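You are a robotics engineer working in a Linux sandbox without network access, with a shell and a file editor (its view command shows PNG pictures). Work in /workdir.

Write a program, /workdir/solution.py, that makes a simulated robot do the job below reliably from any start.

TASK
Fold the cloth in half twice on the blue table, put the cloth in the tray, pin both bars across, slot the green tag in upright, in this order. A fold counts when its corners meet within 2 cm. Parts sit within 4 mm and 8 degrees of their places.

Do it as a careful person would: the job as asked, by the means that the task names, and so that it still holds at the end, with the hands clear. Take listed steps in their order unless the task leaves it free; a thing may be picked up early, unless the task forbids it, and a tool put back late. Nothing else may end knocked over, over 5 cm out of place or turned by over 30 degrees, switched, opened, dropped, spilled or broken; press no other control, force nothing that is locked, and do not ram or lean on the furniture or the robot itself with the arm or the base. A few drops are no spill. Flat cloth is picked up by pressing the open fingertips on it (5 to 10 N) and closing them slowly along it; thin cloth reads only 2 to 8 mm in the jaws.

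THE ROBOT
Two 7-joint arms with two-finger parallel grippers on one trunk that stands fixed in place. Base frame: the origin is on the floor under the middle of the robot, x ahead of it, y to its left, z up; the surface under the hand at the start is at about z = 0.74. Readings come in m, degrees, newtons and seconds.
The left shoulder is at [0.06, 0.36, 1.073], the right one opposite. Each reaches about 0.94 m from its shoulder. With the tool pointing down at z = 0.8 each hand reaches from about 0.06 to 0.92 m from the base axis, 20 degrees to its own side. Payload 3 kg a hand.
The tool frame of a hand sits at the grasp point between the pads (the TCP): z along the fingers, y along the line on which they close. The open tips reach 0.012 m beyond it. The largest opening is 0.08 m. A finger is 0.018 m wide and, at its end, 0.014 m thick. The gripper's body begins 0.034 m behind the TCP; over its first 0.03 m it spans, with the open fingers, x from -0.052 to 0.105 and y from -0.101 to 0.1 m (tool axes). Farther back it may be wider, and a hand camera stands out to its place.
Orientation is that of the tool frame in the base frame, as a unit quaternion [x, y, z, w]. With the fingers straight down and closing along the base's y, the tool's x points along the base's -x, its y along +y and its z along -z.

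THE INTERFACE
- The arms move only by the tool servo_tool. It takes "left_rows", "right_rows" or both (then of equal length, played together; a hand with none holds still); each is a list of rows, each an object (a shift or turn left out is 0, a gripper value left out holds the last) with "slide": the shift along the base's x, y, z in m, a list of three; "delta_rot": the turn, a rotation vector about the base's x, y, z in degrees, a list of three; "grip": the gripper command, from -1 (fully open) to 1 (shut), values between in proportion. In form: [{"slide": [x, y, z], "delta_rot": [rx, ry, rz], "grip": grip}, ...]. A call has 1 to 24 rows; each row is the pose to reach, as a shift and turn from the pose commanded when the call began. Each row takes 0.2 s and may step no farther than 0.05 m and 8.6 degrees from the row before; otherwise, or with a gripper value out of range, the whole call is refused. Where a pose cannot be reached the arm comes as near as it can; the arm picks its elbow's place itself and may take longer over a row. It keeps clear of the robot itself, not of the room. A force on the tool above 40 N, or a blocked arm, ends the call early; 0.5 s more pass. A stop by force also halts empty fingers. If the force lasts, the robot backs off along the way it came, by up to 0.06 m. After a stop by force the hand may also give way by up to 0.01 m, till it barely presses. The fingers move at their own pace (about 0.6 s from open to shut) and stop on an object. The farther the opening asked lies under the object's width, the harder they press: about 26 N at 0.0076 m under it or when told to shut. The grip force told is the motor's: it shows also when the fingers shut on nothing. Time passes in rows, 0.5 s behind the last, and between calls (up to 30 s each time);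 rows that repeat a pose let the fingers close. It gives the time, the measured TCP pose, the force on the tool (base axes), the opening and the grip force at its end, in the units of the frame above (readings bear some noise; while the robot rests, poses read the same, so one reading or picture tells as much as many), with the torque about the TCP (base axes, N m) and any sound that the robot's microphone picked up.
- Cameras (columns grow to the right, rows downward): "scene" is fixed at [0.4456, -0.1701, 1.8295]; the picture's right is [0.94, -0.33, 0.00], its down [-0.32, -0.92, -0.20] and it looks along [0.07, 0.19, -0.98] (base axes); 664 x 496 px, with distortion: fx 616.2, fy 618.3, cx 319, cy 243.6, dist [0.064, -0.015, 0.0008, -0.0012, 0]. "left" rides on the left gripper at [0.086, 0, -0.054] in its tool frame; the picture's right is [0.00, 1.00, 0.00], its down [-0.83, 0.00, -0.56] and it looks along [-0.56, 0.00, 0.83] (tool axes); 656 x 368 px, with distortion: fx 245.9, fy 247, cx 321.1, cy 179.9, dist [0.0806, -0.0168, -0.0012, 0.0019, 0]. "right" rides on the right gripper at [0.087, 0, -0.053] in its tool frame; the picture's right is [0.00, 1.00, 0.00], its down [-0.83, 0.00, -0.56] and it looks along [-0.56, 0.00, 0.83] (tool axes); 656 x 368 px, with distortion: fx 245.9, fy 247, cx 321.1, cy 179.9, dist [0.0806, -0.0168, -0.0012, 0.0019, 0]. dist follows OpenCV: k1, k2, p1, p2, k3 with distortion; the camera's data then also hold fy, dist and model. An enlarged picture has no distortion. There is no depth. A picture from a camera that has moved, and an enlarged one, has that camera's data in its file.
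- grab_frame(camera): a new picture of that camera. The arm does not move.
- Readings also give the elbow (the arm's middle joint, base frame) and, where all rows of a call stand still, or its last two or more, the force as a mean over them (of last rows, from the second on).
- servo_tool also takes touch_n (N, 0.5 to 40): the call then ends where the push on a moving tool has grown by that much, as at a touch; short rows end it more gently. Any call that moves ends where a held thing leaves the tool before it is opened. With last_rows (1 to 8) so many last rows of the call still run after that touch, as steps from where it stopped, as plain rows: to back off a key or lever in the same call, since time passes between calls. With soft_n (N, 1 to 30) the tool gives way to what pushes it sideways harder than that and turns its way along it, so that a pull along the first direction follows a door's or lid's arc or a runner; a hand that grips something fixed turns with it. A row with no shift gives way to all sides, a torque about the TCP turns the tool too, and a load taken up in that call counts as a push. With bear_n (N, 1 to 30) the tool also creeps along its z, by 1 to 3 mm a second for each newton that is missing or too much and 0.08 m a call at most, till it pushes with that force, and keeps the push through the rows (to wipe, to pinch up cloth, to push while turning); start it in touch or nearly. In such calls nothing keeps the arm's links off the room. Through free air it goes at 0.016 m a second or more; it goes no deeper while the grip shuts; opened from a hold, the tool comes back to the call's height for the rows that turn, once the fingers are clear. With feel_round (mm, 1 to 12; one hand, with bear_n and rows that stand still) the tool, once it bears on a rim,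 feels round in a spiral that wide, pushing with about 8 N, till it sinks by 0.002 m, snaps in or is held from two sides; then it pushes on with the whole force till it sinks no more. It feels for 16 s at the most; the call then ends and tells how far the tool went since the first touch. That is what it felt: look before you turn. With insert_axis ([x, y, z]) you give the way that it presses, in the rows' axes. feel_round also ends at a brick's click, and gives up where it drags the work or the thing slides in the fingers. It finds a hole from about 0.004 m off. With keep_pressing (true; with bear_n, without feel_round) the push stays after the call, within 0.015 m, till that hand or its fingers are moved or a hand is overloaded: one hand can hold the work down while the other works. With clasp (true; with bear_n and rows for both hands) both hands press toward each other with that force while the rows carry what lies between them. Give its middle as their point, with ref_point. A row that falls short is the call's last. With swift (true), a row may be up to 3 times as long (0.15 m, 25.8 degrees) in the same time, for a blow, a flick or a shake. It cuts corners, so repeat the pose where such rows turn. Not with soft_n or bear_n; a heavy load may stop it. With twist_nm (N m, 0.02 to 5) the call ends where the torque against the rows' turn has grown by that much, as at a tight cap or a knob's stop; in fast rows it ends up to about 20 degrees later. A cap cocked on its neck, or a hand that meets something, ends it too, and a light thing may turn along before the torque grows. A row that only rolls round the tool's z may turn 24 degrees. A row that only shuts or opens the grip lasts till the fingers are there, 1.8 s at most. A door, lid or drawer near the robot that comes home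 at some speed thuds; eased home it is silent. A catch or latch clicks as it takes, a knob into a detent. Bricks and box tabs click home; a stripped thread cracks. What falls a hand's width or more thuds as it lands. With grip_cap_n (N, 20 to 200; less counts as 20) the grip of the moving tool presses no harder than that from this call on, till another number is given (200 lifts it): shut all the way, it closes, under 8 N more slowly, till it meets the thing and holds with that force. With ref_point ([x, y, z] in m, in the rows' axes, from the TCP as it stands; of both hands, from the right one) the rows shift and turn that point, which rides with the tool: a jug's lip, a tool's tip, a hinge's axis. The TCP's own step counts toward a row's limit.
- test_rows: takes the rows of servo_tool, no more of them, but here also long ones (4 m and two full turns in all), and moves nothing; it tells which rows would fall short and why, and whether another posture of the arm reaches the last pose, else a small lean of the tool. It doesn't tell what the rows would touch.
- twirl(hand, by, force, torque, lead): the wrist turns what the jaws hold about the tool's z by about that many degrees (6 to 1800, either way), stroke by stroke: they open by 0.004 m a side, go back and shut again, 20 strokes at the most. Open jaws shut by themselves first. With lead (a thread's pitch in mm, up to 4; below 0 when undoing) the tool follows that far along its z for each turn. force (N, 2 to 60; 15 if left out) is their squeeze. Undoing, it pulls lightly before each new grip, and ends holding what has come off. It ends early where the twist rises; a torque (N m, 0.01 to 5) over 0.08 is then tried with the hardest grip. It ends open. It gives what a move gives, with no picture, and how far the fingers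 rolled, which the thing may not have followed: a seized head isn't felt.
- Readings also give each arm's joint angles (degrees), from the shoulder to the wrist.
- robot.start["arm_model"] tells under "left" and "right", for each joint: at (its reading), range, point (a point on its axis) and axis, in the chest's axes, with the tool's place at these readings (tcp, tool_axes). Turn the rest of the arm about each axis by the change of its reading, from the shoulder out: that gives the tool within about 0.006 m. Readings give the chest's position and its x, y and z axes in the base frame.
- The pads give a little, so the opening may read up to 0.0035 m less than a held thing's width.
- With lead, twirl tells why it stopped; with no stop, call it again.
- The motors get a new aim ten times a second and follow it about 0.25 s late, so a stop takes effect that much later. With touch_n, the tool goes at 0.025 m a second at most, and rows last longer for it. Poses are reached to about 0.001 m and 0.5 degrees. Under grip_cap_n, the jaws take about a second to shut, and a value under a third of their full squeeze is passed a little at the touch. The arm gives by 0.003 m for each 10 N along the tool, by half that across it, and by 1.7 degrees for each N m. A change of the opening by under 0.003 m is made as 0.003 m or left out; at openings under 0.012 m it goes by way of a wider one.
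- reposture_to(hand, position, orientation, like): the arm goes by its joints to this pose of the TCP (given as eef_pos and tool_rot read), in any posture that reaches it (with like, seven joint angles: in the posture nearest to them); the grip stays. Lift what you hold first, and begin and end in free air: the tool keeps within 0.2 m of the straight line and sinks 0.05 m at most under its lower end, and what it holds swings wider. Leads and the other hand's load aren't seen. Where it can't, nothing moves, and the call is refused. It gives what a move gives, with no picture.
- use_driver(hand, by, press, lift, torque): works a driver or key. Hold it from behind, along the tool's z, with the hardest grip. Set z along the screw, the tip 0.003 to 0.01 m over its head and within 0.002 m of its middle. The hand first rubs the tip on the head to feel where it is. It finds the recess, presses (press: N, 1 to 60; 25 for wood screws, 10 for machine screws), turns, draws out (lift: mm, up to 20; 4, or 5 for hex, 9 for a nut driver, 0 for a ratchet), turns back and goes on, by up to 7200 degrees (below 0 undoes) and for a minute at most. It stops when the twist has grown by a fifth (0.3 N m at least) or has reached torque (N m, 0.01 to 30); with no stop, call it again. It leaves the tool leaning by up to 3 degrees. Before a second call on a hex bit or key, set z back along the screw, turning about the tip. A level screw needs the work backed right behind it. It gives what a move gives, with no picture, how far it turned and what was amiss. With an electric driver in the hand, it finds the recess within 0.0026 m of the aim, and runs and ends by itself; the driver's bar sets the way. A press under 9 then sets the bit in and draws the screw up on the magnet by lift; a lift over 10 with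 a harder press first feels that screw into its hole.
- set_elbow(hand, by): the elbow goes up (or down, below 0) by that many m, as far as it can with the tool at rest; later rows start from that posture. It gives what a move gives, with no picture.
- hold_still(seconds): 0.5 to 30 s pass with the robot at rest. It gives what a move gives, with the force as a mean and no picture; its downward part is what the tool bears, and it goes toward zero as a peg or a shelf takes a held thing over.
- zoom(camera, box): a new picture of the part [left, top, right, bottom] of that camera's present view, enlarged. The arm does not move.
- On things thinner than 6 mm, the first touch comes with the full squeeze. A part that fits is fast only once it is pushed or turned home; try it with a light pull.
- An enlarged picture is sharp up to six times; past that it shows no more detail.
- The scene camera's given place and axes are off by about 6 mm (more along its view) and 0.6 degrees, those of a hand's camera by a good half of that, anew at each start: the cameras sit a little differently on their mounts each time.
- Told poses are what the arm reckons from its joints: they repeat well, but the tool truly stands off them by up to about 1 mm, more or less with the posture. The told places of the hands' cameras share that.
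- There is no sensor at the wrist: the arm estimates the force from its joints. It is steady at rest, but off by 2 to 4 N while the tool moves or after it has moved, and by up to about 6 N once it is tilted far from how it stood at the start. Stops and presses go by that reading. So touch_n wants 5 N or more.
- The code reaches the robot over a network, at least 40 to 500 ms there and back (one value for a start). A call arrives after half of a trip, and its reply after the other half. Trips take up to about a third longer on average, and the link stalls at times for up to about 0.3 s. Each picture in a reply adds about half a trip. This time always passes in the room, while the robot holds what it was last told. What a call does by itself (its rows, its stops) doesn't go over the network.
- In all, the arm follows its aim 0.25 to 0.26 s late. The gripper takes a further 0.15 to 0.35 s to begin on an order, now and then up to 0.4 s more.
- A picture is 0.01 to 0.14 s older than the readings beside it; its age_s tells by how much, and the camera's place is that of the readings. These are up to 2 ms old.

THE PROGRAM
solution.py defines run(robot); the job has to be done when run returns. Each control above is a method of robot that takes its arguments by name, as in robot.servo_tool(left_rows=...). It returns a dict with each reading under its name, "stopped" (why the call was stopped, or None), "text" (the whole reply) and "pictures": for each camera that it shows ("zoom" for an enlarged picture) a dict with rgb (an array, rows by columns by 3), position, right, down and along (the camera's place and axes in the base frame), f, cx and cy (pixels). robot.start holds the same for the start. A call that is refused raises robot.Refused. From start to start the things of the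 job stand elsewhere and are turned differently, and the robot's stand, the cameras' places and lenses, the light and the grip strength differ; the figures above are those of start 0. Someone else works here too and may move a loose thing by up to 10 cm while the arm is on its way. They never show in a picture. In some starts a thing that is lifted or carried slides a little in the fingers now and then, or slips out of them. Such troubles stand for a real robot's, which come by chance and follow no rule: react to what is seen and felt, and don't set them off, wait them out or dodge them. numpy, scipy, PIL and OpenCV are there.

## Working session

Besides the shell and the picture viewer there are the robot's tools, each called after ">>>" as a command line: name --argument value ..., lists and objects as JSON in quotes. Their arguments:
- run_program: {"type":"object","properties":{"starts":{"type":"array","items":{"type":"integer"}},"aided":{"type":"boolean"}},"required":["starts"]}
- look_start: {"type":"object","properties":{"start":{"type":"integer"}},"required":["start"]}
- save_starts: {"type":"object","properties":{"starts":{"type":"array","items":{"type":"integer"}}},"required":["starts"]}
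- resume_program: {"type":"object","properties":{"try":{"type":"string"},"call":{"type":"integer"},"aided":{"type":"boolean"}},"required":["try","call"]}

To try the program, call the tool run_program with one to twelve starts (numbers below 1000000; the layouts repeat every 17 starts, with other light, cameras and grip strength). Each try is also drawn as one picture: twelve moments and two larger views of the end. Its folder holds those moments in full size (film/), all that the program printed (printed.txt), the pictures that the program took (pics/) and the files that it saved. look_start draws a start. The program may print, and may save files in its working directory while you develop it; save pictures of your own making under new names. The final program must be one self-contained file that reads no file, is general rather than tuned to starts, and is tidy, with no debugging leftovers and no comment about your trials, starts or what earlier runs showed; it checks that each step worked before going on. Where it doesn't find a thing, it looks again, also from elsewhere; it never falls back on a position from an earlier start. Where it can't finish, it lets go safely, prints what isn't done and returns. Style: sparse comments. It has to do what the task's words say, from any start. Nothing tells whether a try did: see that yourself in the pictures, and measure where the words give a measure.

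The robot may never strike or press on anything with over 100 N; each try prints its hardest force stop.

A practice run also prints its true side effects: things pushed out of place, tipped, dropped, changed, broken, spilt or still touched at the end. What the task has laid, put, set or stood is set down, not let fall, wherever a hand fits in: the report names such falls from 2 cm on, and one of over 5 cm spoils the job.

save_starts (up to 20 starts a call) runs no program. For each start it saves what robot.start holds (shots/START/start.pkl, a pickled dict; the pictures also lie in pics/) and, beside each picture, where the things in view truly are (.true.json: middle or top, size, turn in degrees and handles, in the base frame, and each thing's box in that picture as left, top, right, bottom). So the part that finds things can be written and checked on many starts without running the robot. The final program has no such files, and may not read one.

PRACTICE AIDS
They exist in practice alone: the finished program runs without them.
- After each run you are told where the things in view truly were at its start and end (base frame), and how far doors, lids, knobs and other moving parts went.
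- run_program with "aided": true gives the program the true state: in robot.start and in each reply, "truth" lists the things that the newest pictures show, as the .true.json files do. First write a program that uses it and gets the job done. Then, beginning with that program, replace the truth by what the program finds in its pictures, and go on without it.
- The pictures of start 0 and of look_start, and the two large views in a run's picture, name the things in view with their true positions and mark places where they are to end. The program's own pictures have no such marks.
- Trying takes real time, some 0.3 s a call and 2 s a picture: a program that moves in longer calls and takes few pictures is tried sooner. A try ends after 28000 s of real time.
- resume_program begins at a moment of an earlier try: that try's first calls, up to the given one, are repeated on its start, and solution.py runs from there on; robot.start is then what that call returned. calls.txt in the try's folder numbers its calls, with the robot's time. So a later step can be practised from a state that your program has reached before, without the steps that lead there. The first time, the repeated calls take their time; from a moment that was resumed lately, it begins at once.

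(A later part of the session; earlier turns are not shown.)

```bash
cd /workdir; ls; ls runs | tail -5; wc -l src/*; cat mk.sh lg.sh; cat dev/r2.py
```

```text
__pycache__
ck
dev
geo.py
last.sh
lg.sh
mk.sh
mont.py
pics
res.sh
runs
shots
solution.py
src
src_bak1
start0
t_c.py
t_cal.py
t_s.py
t_tab.py
t_tray.py
t_v.py
view
072_start0
073_start2
073_start4
074_start2
074_start4
  124 src/a_base.py
  131 src/b_see.py
  139 src/c_find.py
  126 src/d_arms.py
   73 src/dbg.py
  421 src/e_job.py
 1014 total
#!/bin/bash
# dev build: mk.sh extra files
cd /workdir; cat src/a_base.py src/dbg.py src/b_see.py src/c_find.py src/d_arms.py src/e_job.py "$@" > solution.py; python -m py_compile solution.py
#!/bin/bash
# lg.sh runprefix [regex]
for d in /workdir/runs/$1*; do echo "== $(basename $d)"; grep -E "${2:-REL|STEP|MISHAP|CRASH|Mishap|GiveUp|Error|STOP [^s]|limit|left the}" $d/log.txt | sed 's/np.float64//g;s/array//g;s/  */ /g' | cut -c1-${W:-170}; done


def run(robot):
    robot = Counted(robot); job = Job(robot); arms = job.arms
    def end():
        arms.home(*HANDS); arms.view("scene"); say(job, "END")
        for t in truths("keeper bar") + truths("green tag") + truths("tray"): note("END", t)
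    A = lambda n, *h: (n, lambda: job.attempt(getattr(job, n), *h))
    P = lambda n: (n, getattr(job, n))
    try:
        steps(robot, job, [P("prepare"), A("fold_lengthwise", *HANDS), A("lay_out_rod", "right"), A("drape_over_rod", *HANDS), P("lift_rod"), P("fold_crosswise"), P("take_up_again"), P("put_in_tray"), P("pin_bars"), P("slot_tag"), ("end", end)])
    except Exception:
        import traceback; note("CRASH", traceback.format_exc()[-500:])
```

```bash
cd /workdir; cat src/a_base.py src/d_arms.py
```

```text
"""Fold a cloth twice, lay it in the tray, pin both bars across it and slot the green tag in.

The second fold is made over one of the bars, which then carries the cloth to the tray.
"""
import re
from contextlib import suppress
from itertools import permutations

import cv2
import numpy as np
from scipy.ndimage import map_coordinates
from scipy.optimize import least_squares
from scipy.spatial.transform import Rotation

X, Y, Z = np.eye(3)
HANDS = ("left", "right")
SIDE = {"left": 1, "right": -1}
SHOULDER = {"left": np.array([0.06, 0.36, 1.073]), "right": np.array([0.06, -0.36, 1.073])}
CAMERA = np.array([0.086, 0, -0.054])
FINGER_ROW = 228
STRETCH = 0.70

TABLE = 0.74
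CLOTH = (0.26, 0.36)
BAR = (0.25, 0.022)
BAR_HEIGHT = 0.016
HOLE = 0.113
BAR_GRIP = TABLE + 0.0145
BAR_PITCH = -6
ROD_GRIP = 0.085
ROD_LEAD = 0.015
SPAN = 0.14
HANG = 0.1865
TRAY = (0.257, 0.207)
RIM = TABLE + 0.035
PINS = (-0.05, 0.05)
POCKET = -0.135
TAG = (0.05, 0.07)
TAG_TOP = TABLE + 0.075
TAG_GRIP = TAG_TOP - 0.012


class GiveUp(Exception):
    """The job cannot be finished."""


class Mishap(Exception):
    """A move did not go as planned; the step may be tried again."""


def vec(*values):
    return np.array(values, float)


def unit(v):
    return v / np.linalg.norm(v)


def level(p, z):
    return vec(p[0], p[1], z)


def heading(yaw):
    return vec(np.cos(np.radians(yaw)), np.sin(np.radians(yaw)), 0)


def bearing(v):
    return float(np.degrees(np.arctan2(v[1], v[0])))


def wrap(angle, period=360):
    return (angle + period / 2) % period - period / 2


def spin(axis, angle):
    return Rotation.from_rotvec(axis * angle, degrees=True)


def facing(yaw, pitch=0.0):
    """Fingers down and closing across `yaw`; the camera rides behind, and rises with `pitch`."""
    return spin(Z, yaw) * spin(Y, pitch + 180)


def yaw_of(turn):
    return bearing(turn.apply(Y)) - 90


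def opposed(hand, course, pitch):
    """The turn with which the hands face each other, the right one looking along `course`."""
    return facing(course - 180 * (hand == "left"), pitch)


def opening(width):
    return float(np.clip(1 - width / 0.04, -1, 1))


def outside(a, b, size):
    """Signed distance from the outline of a centred rectangle."""
    return np.maximum(np.abs(a) - size[0] / 2, np.abs(b) - size[1] / 2)


def gap_to(points, thing, size):
    """Signed distance from the outline of a thing, given as (middle, heading)."""
    offset = points - thing[0]
    return outside(offset @ heading(thing[1]), offset @ heading(thing[1] + 90), size)


def stretch(hand, position, turn):
    """How far the wrist is from the shoulder in this pose."""
    along = turn.apply(Z)
    offset = position - 0.207 * along - SHOULDER[hand]
    return float(np.hypot(offset @ along, np.linalg.norm(np.cross(offset, along)) - 0.088))


def leaning(hand, position, turn, pivot, axis=None, most=40):
    """The pose, swung about the pivot no further than it takes to bring it within reach."""
    outward = np.cross(level(pivot - SHOULDER[hand], 0), Z)
    axis = unit(outward) if axis is None else axis * np.sign(axis @ outward)
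    for angle in range(most + 1):
        swing = spin(axis, angle)
        pose = pivot + swing.apply(position - pivot), swing * turn
        if stretch(hand, *pose) <= STRETCH:
            break
    return pose


class Arms:
    """Moves and cameras, in poses of the base frame."""

    def __init__(self, robot):
        self.robot, self.reading = robot, robot.start
        self.aim = {hand: self.pose(hand) for hand in HANDS}
        self.mount = {hand: np.zeros(6) for hand in HANDS}

    def pose(self, hand):
        return vec(*self.reading[hand + "_eef_pos"]), Rotation.from_quat(self.reading[hand + "_tool_rot"])

    def width(self, hand):
        return self.reading[hand + "_grip_width"]

    def play(self, paths, **options):
        """Runs rows of (position, turn, width or None); True if a touch ended them."""
        first, alarms = 0, 0
        while first < len(next(iter(paths.values()))):
            rows = {hand: path[first:first + 24] for hand, path in paths.items()}
            orders = {hand + "_rows": [self.row(hand, *row) for row in rows[hand]] for hand in rows}
            self.reading = self.robot.servo_tool(**orders, **options)
            stop = self.reading["stopped"] or ("out of reach" if "out of reach" in self.reading["text"] else "")
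            for hand in rows:
                self.aim[hand] = self.pose(hand) if stop or "bear_n" in options else rows[hand][-1][:2]
            moved(self, rows, stop)  # dbg
            # Cloth that shifts in the jaws is reported as lost, though they still read its thickness.
            alarm = re.search(r"row (\d+) \((\w+) hand\): the held thing left", stop)
            if alarm and self.width(alarm[2]) > 0.001 and alarms < 4:
                first, alarms = first + int(alarm[1]) - 1, alarms + 1
            elif "as much as was asked" in stop:
                return True
            elif stop:
                raise Mishap(stop)
            else:
                first += 24
        return False

    def row(self, hand, position, turn, width):
        start, start_turn = self.aim[hand]
        row = {"slide": (position - start).tolist(),
               "delta_rot": (turn * start_turn.inv()).as_rotvec(degrees=True).tolist()}
        return row if width is None else dict(row, grip=opening(width))

    def move(self, goals, step=0.04, width=None, rest=0, **options):
        """Takes hands straight to their (position, turn), never twisting a wrist the short way past its stop."""
        legs, count = {}, 1
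        for hand, (position, turn) in goals.items():
            start, start_turn = self.aim[hand]
            centre = -90 if hand == "left" else 70
            yaws = [centre + wrap(yaw_of(t) - centre) for t in (start_turn, turn)]
            tilt = spin(Z, -yaws[0]) * start_turn
            change = (spin(Z, -yaws[1]) * turn * tilt.inv()).as_rotvec(degrees=True)
            legs[hand] = (start, position - start, yaws[0], yaws[1] - yaws[0], tilt, change)
            count = max(count, np.linalg.norm(position - start) / step,
                        (abs(yaws[1] - yaws[0]) + np.linalg.norm(change)) / 8)
        shares = list(np.linspace(0, 1, int(np.ceil(count)) + 1)[1:]) + [1] * rest
        return self.play({hand: [(start + t * way, spin(Z, yaw + t * twist) * spin(change, t) * tilt, width)
                                 for t in shares]
                          for hand, (start, way, yaw, twist, tilt, change) in legs.items()}, **options)

    def go(self, hand, position, turn=None, **options):
        return self.move({hand: (position, self.aim[hand][1] if turn is None else turn)}, **options)

    def shift(self, hands, way, **options):
        return self.move({hand: (self.aim[hand][0] + way, self.aim[hand][1]) for hand in hands}, **options)

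    def trace(self, hands, offsets, step=0.012):
        """Shifts hands at an even pace through a chain of offsets from where they are."""
        chain = np.array([np.zeros(3), *offsets])
        way = np.r_[0, np.cumsum(np.linalg.norm(np.diff(chain, axis=0), axis=1))]
        marks = np.linspace(0, way[-1], int(np.ceil(way[-1] / step)) + 1)[1:]
        points = np.transpose([np.interp(marks, way, part) for part in chain.T])
        self.play({hand: [(self.aim[hand][0] + point, self.aim[hand][1], None) for point in points] for hand in hands})

    def between(self):
        return (self.aim["left"][0] + self.aim["right"][0]) / 2

    def swing(self, middle, course, step=0.02, pace=4):
        """Carries what both hands hold, gently, till the line from right to left runs along `course`."""
        start = self.between()
        angle = wrap(course - bearing(self.aim["left"][0] - start))
        count = int(np.pi / 2 * max(np.linalg.norm(middle - start) / step, abs(angle) / pace, 2))
        paths = {hand: [] for hand in HANDS}
        for t in [*(0.5 - 0.5 * np.cos(np.linspace(0, np.pi, count + 2)[1:])), 1, 1]:
            for hand, (position, turn) in self.aim.items():
                point = start + t * (middle - start) + spin(Z, t * angle).apply(position - start)
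                paths[hand].append((*leaning(hand, point, spin(Z, t * angle) * turn, point), None))
        self.play(paths)

    def grip(self, hands, widths, **options):
        self.play({hand: [(*self.aim[hand], width) for width in widths] for hand in hands}, **options)

    def rise(self, hand, height):
        position, turn = self.aim[hand]
        if position[2] < height - 0.005:
            self.go(hand, level(position, height), step=0.025)

    def let_go(self, *hands):
        for hand in hands:
            with suppress(Mishap):
                self.grip([hand], [min(self.width(hand) + 0.012, 0.08) if self.width(hand) > 0.015 else 0.034])
            with suppress(Mishap):
                self.rise(hand, 0.88)

    def home(self, *hands):
        for hand in hands:
            self.rise(hand, 0.92)
        self.move({hand: (vec(0.42, SHOULDER[hand][1] * 1.4, 1.05), facing(0)) for hand in hands}, width=0.08)

    def view(self, camera, fingers=True):
        reply = self.robot.grab_frame(camera=camera)
        picture = reply["pictures"][camera]
        saw(self, camera, reply)  # dbg
        if camera == "scene":
            return View(picture)
        return View(picture, self.mount[camera], self.width(camera) if fingers else np.inf)

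    def look(self, hand, target, yaw, pitch, distance, **options):
        """A view of the target by the hand's camera, which faces along `yaw`."""
        turn, slant = facing(yaw, pitch), np.radians(25 - pitch)
        eye = target + distance * (Z * np.cos(slant) - heading(yaw) * np.sin(slant))
        self.rise(hand, 0.88)
        self.go(hand, *leaning(hand, eye - turn.apply(CAMERA), turn, target), rest=1, **options)
        return self.view(hand)
```

```bash
cd /workdir; cat src/e_job.py
```

```text
class Job:
    def __init__(self, robot):
        self.arms = Arms(robot)
        self.corner = self.cloth = self.tray = self.tag = self.rod = self.hanging = None
        self.bars = []
        self.offset = ROD_GRIP
        self.to_do = ["fold the cloth twice", "put it in the tray", "pin both bars", "slot the green tag"]

    def spot(self, x, y, z):
        """A place measured from the table's near right corner."""
        return level(self.corner + vec(x, y, 0), z)

    def attempt(self, step, *hands, tries=4):
        """Repeats a step till it works; after a mishap the hands let go and draw back."""
        for _ in range(tries):
            try:
                return step()
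            except Mishap as mishap:
                trouble = mishap
                note("MISHAP", step.__name__, mishap)  # dbg
                self.arms.let_go(*hands)
        raise GiveUp(trouble)

    # Finding things

    def overviews(self, middle):
        """Wide views of the table: the scene camera's first, then the hands'."""
        arms = self.arms
        arms.home(*HANDS)
        yield arms.view("scene")
        for hand, yaw, offset in (("right", 0, -0.1), ("left", 0, 0.15), ("right", 50, 0), ("left", -50, 0)):
            view = arms.look(hand, level(middle + offset * Y, TABLE), yaw, 10, 0.48)
            arms.home(hand)
            yield view

    def survey(self):
        middle = vec(0.6, 0, TABLE)
        for view in self.overviews(middle):
            self.corner = find_table(view) if self.corner is None else self.corner
            self.cloth = self.cloth or find_cloth(view, middle - 0.1 * Y, 0.25)
            self.tray = self.tray or find_tray(view, middle + 0.2 * Y, 0.25)
            check(self, "survey")  # dbg
            if self.corner is not None and self.cloth and self.tray:
                return
        raise GiveUp("the table, the cloth and the tray were not all found")

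    def calibrate(self, hand):
        """Corrects the hand's camera by three views of the open cloth; gives the last, widest one."""
        arms, side = self.arms, SIDE[hand]
        for _ in range(3):
            middle = self.cloth[0]
            end = middle + side * 0.1 * Y
            views = [arms.look(hand, end, -160 * side, 0, 0.27), arms.look(hand, end, -90 * side, 10, 0.19),
                     arms.look(hand, middle - 0.02 * X, 0, 8, 0.42)]
            self.cloth = find_cloth(views[-1], middle, 0.12) or self.cloth
            mount = find_mount(views, *self.cloth)
            note("mount", hand, mount is not None and (np.degrees(mount[:3]), mount[3:] * 1000))  # dbg
            if mount is not None:
                arms.mount[hand] = mount
                return views[-1]
        raise GiveUp(f"the {hand} camera could not be checked on the cloth")

    def prepare(self):
        self.survey()
        self.calibrate("left")
        self.arms.home("left")
        view = self.calibrate("right")
        corner = find_table(view)
        if corner is not None and np.linalg.norm(corner - self.corner) < 0.04:
            self.corner = corner
        self.bars = find_bars(view, self.spot(0.38, 0.2, TABLE), 0.2)
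        green = find_green(view, self.spot(0.35, 0.35, TABLE), 0.25)
        self.tag = (self.spot(0.3, 0.35, TAG_TOP) if green is None else green.mean(0)), 90
        check(self, "survey")  # dbg

    def locate_tray(self, hand):
        for yaw, distance in ((90, 0.33), (90, 0.42), (30, 0.45)):
            for _ in range(2):
                guess = self.tray[0]
                found = find_tray(self.arms.look(hand, guess, -SIDE[hand] * yaw, 5, distance), guess, 0.13)
                if not found:
                    break
                self.tray = found
                check(self, "tray")  # dbg
                if np.linalg.norm(found[0] - guess) < 0.03:
                    return
        raise GiveUp("the tray is not to be seen")

    def locate_bar(self, guess, yaw=0):
        """The middle and heading of the loose bar nearest to the guess; any other one is noted."""
        views = [(guess, yaw, 0.28), (guess, yaw, 0.42), (guess, 60, 0.36),
                 (self.spot(0.25, 0.2, TABLE), 0, 0.45), (self.spot(0.25, 0.5, TABLE), 50, 0.45)]
        for target, yaw, distance in views:
            for _ in range(2):
                view = self.arms.look("right", target, yaw, 5, distance, width=0.08)
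                loose = [bar for bar in find_bars(view, target, 0.2) if gap_to(bar[0], self.tray, TRAY) > 0]
                if not loose:
                    break
                nearest, *others = sorted(loose, key=lambda bar: np.linalg.norm(bar[0] - guess))
                self.bars = others or [bar for bar in self.bars if np.linalg.norm(bar[0] - nearest[0]) > 0.03]
                bar = refine_bar(view, *nearest)
                if bar and np.linalg.norm(bar[0] - target) < 0.05 and distance < 0.3:
                    check(self, "bar", *bar)  # dbg
                    return bar
                target, distance = nearest[0], 0.28
        raise GiveUp("a bar is not to be seen")

    def cloth_ends(self, width):
        """Brings each hand over its end of the flat cloth; gives the middles of those ends."""
        arms = self.arms
        for _ in range(4):
            middle, yaw = self.cloth
            along = heading(yaw + 90)
            for hand in HANDS:
                arms.rise(hand, 0.85)
            arms.move({hand: (level(middle + SIDE[hand] * 0.15 * along, 0.86), opposed(hand, yaw + 90, 5))
                       for hand in HANDS}, width=0.08, rest=1)
            views = {hand: arms.view(hand) for hand in HANDS}
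            ends = {hand: find_cloth_end(views[hand], middle + SIDE[hand] * CLOTH[1] / 2 * along,
                                         SIDE[hand] * along, width) for hand in HANDS}
            check(self, "ends", ends)  # dbg
            if all(end is not None for end in ends.values()):
                self.cloth = (ends["left"] + ends["right"]) / 2, bearing(ends["left"] - ends["right"]) - 90
                return ends
            arms.home("left")
            self.cloth = find_cloth(arms.look("right", middle, 0, 8, 0.42), middle, 0.15, width) or self.cloth
        raise GiveUp("the cloth does not lie as it should")

    # Handling the bars

    def choose_grip(self, middle, course):
        """How far short of a bar's middle the fingers have room, and the hand's turn there."""
        along, upright, options = heading(course), facing(course, BAR_PITCH), []
        for offset in (ROD_GRIP, 0.1, 0.06, 0.03, 0, -0.03, -0.06, -0.09):
            point = level(middle - offset * along, BAR_GRIP)
            tips = [point + side * 0.023 * heading(course + 90) for side in (-1, 1)]
            room = min([0.009, gap_to(self.tag[0], (point, course), (0.19, 0.24))]
                       + [gap_to(tip, bar, BAR) for tip in tips for bar in self.bars])
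            turn = leaning("right", point, upright, point, along, 25)[1]
            options.append((-room, round((turn * upright.inv()).magnitude(), 2), offset, turn))
        return min(options, key=lambda option: option[:2])[1:]

    def close_on_bar(self, point, turn, width):
        arms = self.arms
        arms.rise("right", point[2] + 0.07)
        arms.go("right", point + 0.07 * Z, turn, width=width)
        arms.go("right", point + 0.025 * Z, step=0.015)
        if arms.go("right", point, step=0.005, touch_n=9) and arms.aim["right"][0][2] > point[2] + 0.004:
            raise Mishap("the fingers met something above the bar")
        arms.grip(["right"], [0], grip_cap_n=200)
        if abs(arms.width("right") - BAR[1]) > 0.004:
            raise Mishap("the bar was missed")

    def bar_slide(self):
        """How far the held bar lies ahead of its place in the right hand, judged by its near hole."""
        position, turn = self.arms.pose("right")
        frame = turn * facing(0, BAR_PITCH).inv()
        expected = position + frame.apply(vec(self.offset - HOLE, 0, TABLE + BAR_HEIGHT - BAR_GRIP))
        hole = find_hole(self.arms.view("right", fingers=False), expected, frame.apply(X), frame.apply(Y))
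        note("in hand", None if hole is None else frame.inv().apply(hole - expected) * 1000)  # dbg
        check(self, "held", "right")  # dbg
        return np.inf if hole is None else (hole - expected) @ frame.apply(X)

    def set_bar_down(self, middle, course):
        """Carries the held bar low over the table, and lays it with its middle at the given place."""
        arms = self.arms
        position, turn = arms.aim["right"]
        point = level(middle - self.offset * heading(course), BAR_GRIP)
        self.bars.insert(0, (level(middle, TABLE + BAR_HEIGHT), course))
        arms.go("right", level(point, position[2]), spin(Z, course - yaw_of(turn)) * turn, step=0.03)
        arms.go("right", point + 0.03 * Z, step=0.02)
        arms.go("right", point, step=0.005, touch_n=9)
        arms.grip(["right"], [0.04])
        arms.rise("right", 0.86)

    def take_bar(self):
        """Lifts a loose bar squarely by its right end; one that lies awkwardly is first moved into the open."""
        arms, clearing = self.arms, self.spot(0.1, 0.21, TABLE)
        for _ in range(3):
            guess = min((bar[0] for bar in self.bars), key=lambda middle: middle[0], default=self.spot(0.38, 0.2, TABLE))
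            middle, course = self.locate_bar(guess)
            course = 70 + wrap(course - 70, 180)
            lean, self.offset, turn = self.choose_grip(middle, course)
            note("grip", lean, self.offset)  # dbg
            square = lean == 0 and self.offset >= ROD_GRIP
            try:
                self.close_on_bar(level(middle - self.offset * heading(course), BAR_GRIP + 0.02 * lean), turn, 0.033)
                if square:
                    slide = self.bar_slide()
                    if abs(slide) > 0.008:
                        raise Mishap("the bar was moved")
                    self.offset += slide
                arms.shift(["right"], 0.04 * Z, step=0.01)
            except Mishap:
                self.bars.insert(0, (middle, course))
                raise
            if square:
                return
            self.set_bar_down(clearing, 90)
        raise Mishap("the bar cannot be gripped squarely")

    # The first fold

    def check_cloth_held(self):
        if not all(0.001 < self.arms.width(hand) < 0.012 for hand in HANDS):
            raise Mishap("the cloth is not in both hands")

    def pinch_midline(self):
        arms = self.arms
        ends, course = self.cloth_ends(CLOTH[0]), self.cloth[1] + 90
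        arms.move({hand: (level(ends[hand] - SIDE[hand] * 0.03 * heading(course), TABLE + 0.022),
                          opposed(hand, course, 5)) for hand in HANDS}, step=0.025, width=0.04)
        for hand in HANDS:
            arms.shift([hand], -0.014 * Z, step=0.002, touch_n=5)
        arms.grip(HANDS, [0.04, 0.04, *np.linspace(0.04, 0, 9), 0, 0], bear_n=5, grip_cap_n=40)
        self.check_cloth_held()
        arms.shift(HANDS, 0.13 * Z, step=0.012)
        self.check_cloth_held()

    def pinch_fold(self):
        """Takes the folded strip up again by its fold."""
        arms = self.arms
        ends, yaw = self.cloth_ends(CLOTH[0] / 2), self.cloth[1]
        grasps = {hand: (level(ends[hand] - 0.043 * heading(yaw) - SIDE[hand] * 0.033 * heading(yaw + 90), TABLE + 0.0155),
                         opposed(hand, yaw + 90, 5)) for hand in HANDS}
        arms.move({hand: (position + 0.06 * Z, turn) for hand, (position, turn) in grasps.items()}, width=0.05)
        arms.move(grasps, step=0.02)
        arms.grip(HANDS, [*np.linspace(0.05, 0, 7), 0, 0], grip_cap_n=40)
        self.check_cloth_held()
        arms.trace(HANDS, [0.1 * t * X + 0.125 * (1 - (1 - t) ** 1.3) * Z for t in np.linspace(0.1, 1, 10)], 0.013)
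        self.check_cloth_held()

    def drape(self, place, height):
        """Carries the cloth hanging by its fold to a place, and lays it down from there, hems first."""
        arms, paths = self.arms, {}
        arms.swing(level(place, height + 0.122), 90, pace=3)
        for hand, (position, _) in arms.aim.items():
            points = [position - 0.15 * t * X - 0.122 * t ** 1.3 * Z for t in np.linspace(0.05, 1, 20)]
            paths[hand] = [(*leaning(hand, point, opposed(hand, 90, 5), point), None) for point in points]
        self.cloth = place - 0.1 * X, 0
        arms.play(paths)
        arms.grip(HANDS, [0.04, 0.04])
        arms.shift(HANDS, 0.1 * Z, step=0.025)
        strip(self, "draped")  # dbg

    def fold_lengthwise(self):
        self.pinch_midline()
        self.drape(self.spot(0.33, 0.22, TABLE), TABLE + 0.02)

    # The second fold

    def lay_out_rod(self):
        """Lays a bar across the table's near edge, to fold the strip over."""
        self.arms.home("left")
        self.take_bar()
        place = self.spot(0.045, 0.22, TABLE + BAR_HEIGHT)
        self.set_bar_down(place, 0)
        middle, course = self.locate_bar(place, 90)
        self.rod = middle, wrap(course, 180)
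        if np.linalg.norm(middle - place) > 0.015 or abs(self.rod[1]) > 3:
            self.bars.insert(0, self.rod)
            raise Mishap("the bar does not lie where it was put")

    def drape_over_rod(self):
        self.pinch_fold()
        self.drape(self.rod[0] + vec(0.14, -ROD_LEAD, 0), TABLE + 0.022)
        self.cloth_ends(CLOTH[0] / 2)
        lead = (self.rod[0] - self.cloth[0]) @ heading(self.rod[1] + 90)
        note("REL lead", round(lead * 1000, 1), "x", round((self.cloth[0] - self.rod[0])[0] * 1000, 1), "yaw", round(self.cloth[1] - self.rod[1], 1))  # dbg
        if abs(lead - ROD_LEAD) > 0.006:
            raise Mishap("the strip does not lie right over the bar")

    def clamp(self):
        """The left hand grips the rod through the cloth that hangs on it."""
        arms = self.arms
        position, turn = arms.aim["right"]
        along = heading(yaw_of(turn))
        point = position + SPAN * along - 0.002 * Z
        arms.go("left", point + 0.03 * Z + 0.09 * along, opposed("left", yaw_of(turn), BAR_PITCH), width=0.06)
        arms.view("left")  # dbg
        arms.go("left", point + 0.03 * Z)
        arms.go("left", point, step=0.02)
        arms.grip(["left"], [0.04, 0.032, 0.028, 0], grip_cap_n=40)
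        say(self, "hang", True)  # dbg

    def lift_rod(self):
        arms = self.arms
        middle, course = self.rod
        self.offset = ROD_GRIP
        point = level(middle - ROD_GRIP * heading(course), BAR_GRIP + 0.001)
        arms.move({"left": (level(point + vec(0.22, 0.12, 0), 0.98), facing(-135)),
                   "right": (level(point - 0.06 * Y, 0.87), facing(30))}, width=0.046)
        arms.go("left", level(point + 0.24 * X, 0.985), facing(-180, BAR_PITCH))
        self.close_on_bar(point, facing(course, BAR_PITCH), 0.04)
        self.bar_slide()  # dbg
        arms.go("right", level(point, 0.965), step=0.012)
        self.bar_slide()  # dbg
        self.clamp()
        arms.swing(self.spot(0.07, 0.21, 0.964), 90, 0.025, 5)
        arms.reading = arms.robot.set_elbow(hand="right", by=0.3)
        self.hanging = dict(arms.aim)

    def lay(self, floor, trim, *onward):
        """Lowers the rod till the hems touch, then draws it forward so that they lie down together."""
        height = self.arms.between()[2]
        touch = floor + 0.005 + HANG
        chain = [(0, touch), (trim, touch - 0.025), (trim + 0.088, 0.812), *onward]
        self.arms.trace(HANDS, [vec(x, 0, z - height) for x, z in chain])

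    def settle(self):
        arms = self.arms
        poses = dict(arms.aim)
        self.lay(TABLE, 0.035)
        say(self, "settle")  # dbg
        arms.move({hand: (position + vec(0.09, 0, -0.085), turn) for hand, (position, turn) in poses.items()}, step=0.016)
        arms.move(poses, step=0.016, rest=3)
        say(self, "hang", True)  # dbg

    def fold_crosswise(self):
        arms = self.arms
        self.settle()
        self.lay(TABLE, 0.025, (0.155, 0.78), (0.17, 0.763))
        arms.grip(["left"], [0.05])
        arms.go("left", arms.aim["left"][0] + vec(0, 0.03, 0.1))
        arms.look("left", level(self.hanging["left"][0] + vec(0.04, 0.03, 0), TABLE), -90, 0, 0.2)
        say(self, "TABLE")  # dbg

    def take_up_again(self):
        arms = self.arms
        position, turn = arms.aim["right"]
        self.locate_tray("left")
        arms.go("left", self.hanging["left"][0] + vec(0, 0.1, 0.03), self.hanging["left"][1])
        arms.go("right", level(position + 0.035 * X, 0.765), spin(Y, 27) * turn, step=0.006)
        arms.trace(["right"], [vec(x, 0, z - 0.765) for x, z in ((0.01, 0.79), (-0.03, 0.85), (-0.09, 0.92), (-0.13, 0.96))])
        arms.go("right", *self.hanging["right"], step=0.015)
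        self.clamp()
        self.settle()

    def put_in_tray(self):
        arms = self.arms
        middle, yaw = self.tray
        arms.swing(level(middle + vec(-0.103, 0.017 - SPAN / 2, 0), 0.985), 90)
        say(self, "hang", True)  # dbg
        self.lay(TABLE + 0.004, 0.025, (0.128, 0.812))
        say(self, "tray")  # dbg
        arms.grip(["left"], [0.05])
        arms.go("left", arms.aim["left"][0] + vec(0, 0.03, 0.1))
        arms.look("left", level(middle + vec(-0.05, 0.05, 0), TABLE), -90, 0, 0.2)
        arms.shift(["right"], -0.21 * Y, step=0.012)
        arms.look("left", level(middle, TABLE), -90, 5, 0.25)
        say(self, "TRAY")  # dbg
        self.locate_tray("left")
        arms.home("left")

    # Pinning and tagging

    def push_home(self, hand, seat, turn):
        """Lowers the held part into its seat, feeling round for it if it lands on a rim."""
        arms = self.arms
        for _ in range(2):
            position = arms.aim[hand][0]
            arms.go(hand, level(position, seat[2] - 0.004), turn, step=0.003, touch_n=7)
            note("seat", (arms.aim[hand][0] - seat) * 1000)  # dbg
            if arms.aim[hand][0][2] < seat[2] + 0.004:
                return True
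            with suppress(Mishap):
                arms.grip([hand], [None, None], bear_n=8, feel_round=6)
        return False

    def pin_held_bar(self, pins):
        arms = self.arms
        middle, yaw = self.tray
        middle, course = middle + pins * heading(yaw), yaw + 90
        seat = level(middle - self.offset * heading(course), BAR_GRIP + RIM - TABLE)
        turn = facing(course, BAR_PITCH)
        arms.rise("right", seat[2] + 0.045)
        arms.go("right", seat + 0.045 * Z, turn)
        arms.go("right", seat + 0.03 * Z, step=0.01, rest=2)
        slide = self.bar_slide()
        self.push_home("right", seat, turn)
        arms.grip(["right"], [0.034, 0.034])
        view = arms.look("right", level(middle, RIM), course, 5, 0.25, width=0.08)
        bar = refine_bar(view, level(middle, RIM + BAR_HEIGHT), course)
        note("REL pinned", bar and ((bar[0] - middle) * 1000, bar[1] - course))  # dbg

    def pin_bars(self):
        self.pin_held_bar(PINS[0])
        self.attempt(self.take_bar, "right")
        self.pin_held_bar(PINS[1])

    def slot_tag(self):
        arms = self.arms
        pocket = lambda: self.tray[0] + POCKET * heading(self.tray[1])
        hand = min(HANDS, key=lambda h: max(stretch(h, level(p, TAG_GRIP), facing(0)) for p in (self.tag[0], pocket())))
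        side = -SIDE[hand]
        arms.home(*HANDS)
        self.locate_tray(hand)
        for yaw, distance in ((0, 0.2), (0, 0.32)):
            found = find_tag(arms.look(hand, self.tag[0], yaw, -5, distance), self.tag[0])
            if found:
                break
        self.tag = found
        check(self, "tag")  # dbg
        top, course = self.tag
        turn = facing(90 * side + wrap(course - 90, 180))
        arms.go(hand, top + 0.05 * Z, turn, width=0.03)
        arms.go(hand, level(top, TAG_GRIP), step=0.005, touch_n=8)
        arms.grip([hand], [0.012, 0], grip_cap_n=200)
        arms.view(hand)
        arms.shift([hand], 0.07 * Z, step=0.008)
        turn = facing(self.tray[1] + 90 * side)
        arms.go(hand, level(pocket(), TAG_GRIP + 0.07), turn)
        arms.go(hand, level(pocket(), TAG_GRIP + 0.04), step=0.01, rest=2)
        arms.view(hand)
        check(self, "held", hand)  # dbg
        self.push_home(hand, level(pocket(), TAG_GRIP - 0.001), turn)
        arms.grip([hand], [0.024, 0.024])
        found = find_tag(arms.look(hand, level(pocket(), TAG_TOP), 0, -5, 0.2), pocket())
        note("REL slotted", found and ((found[0] - pocket()) * 1000, found[1]))  # dbg
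```

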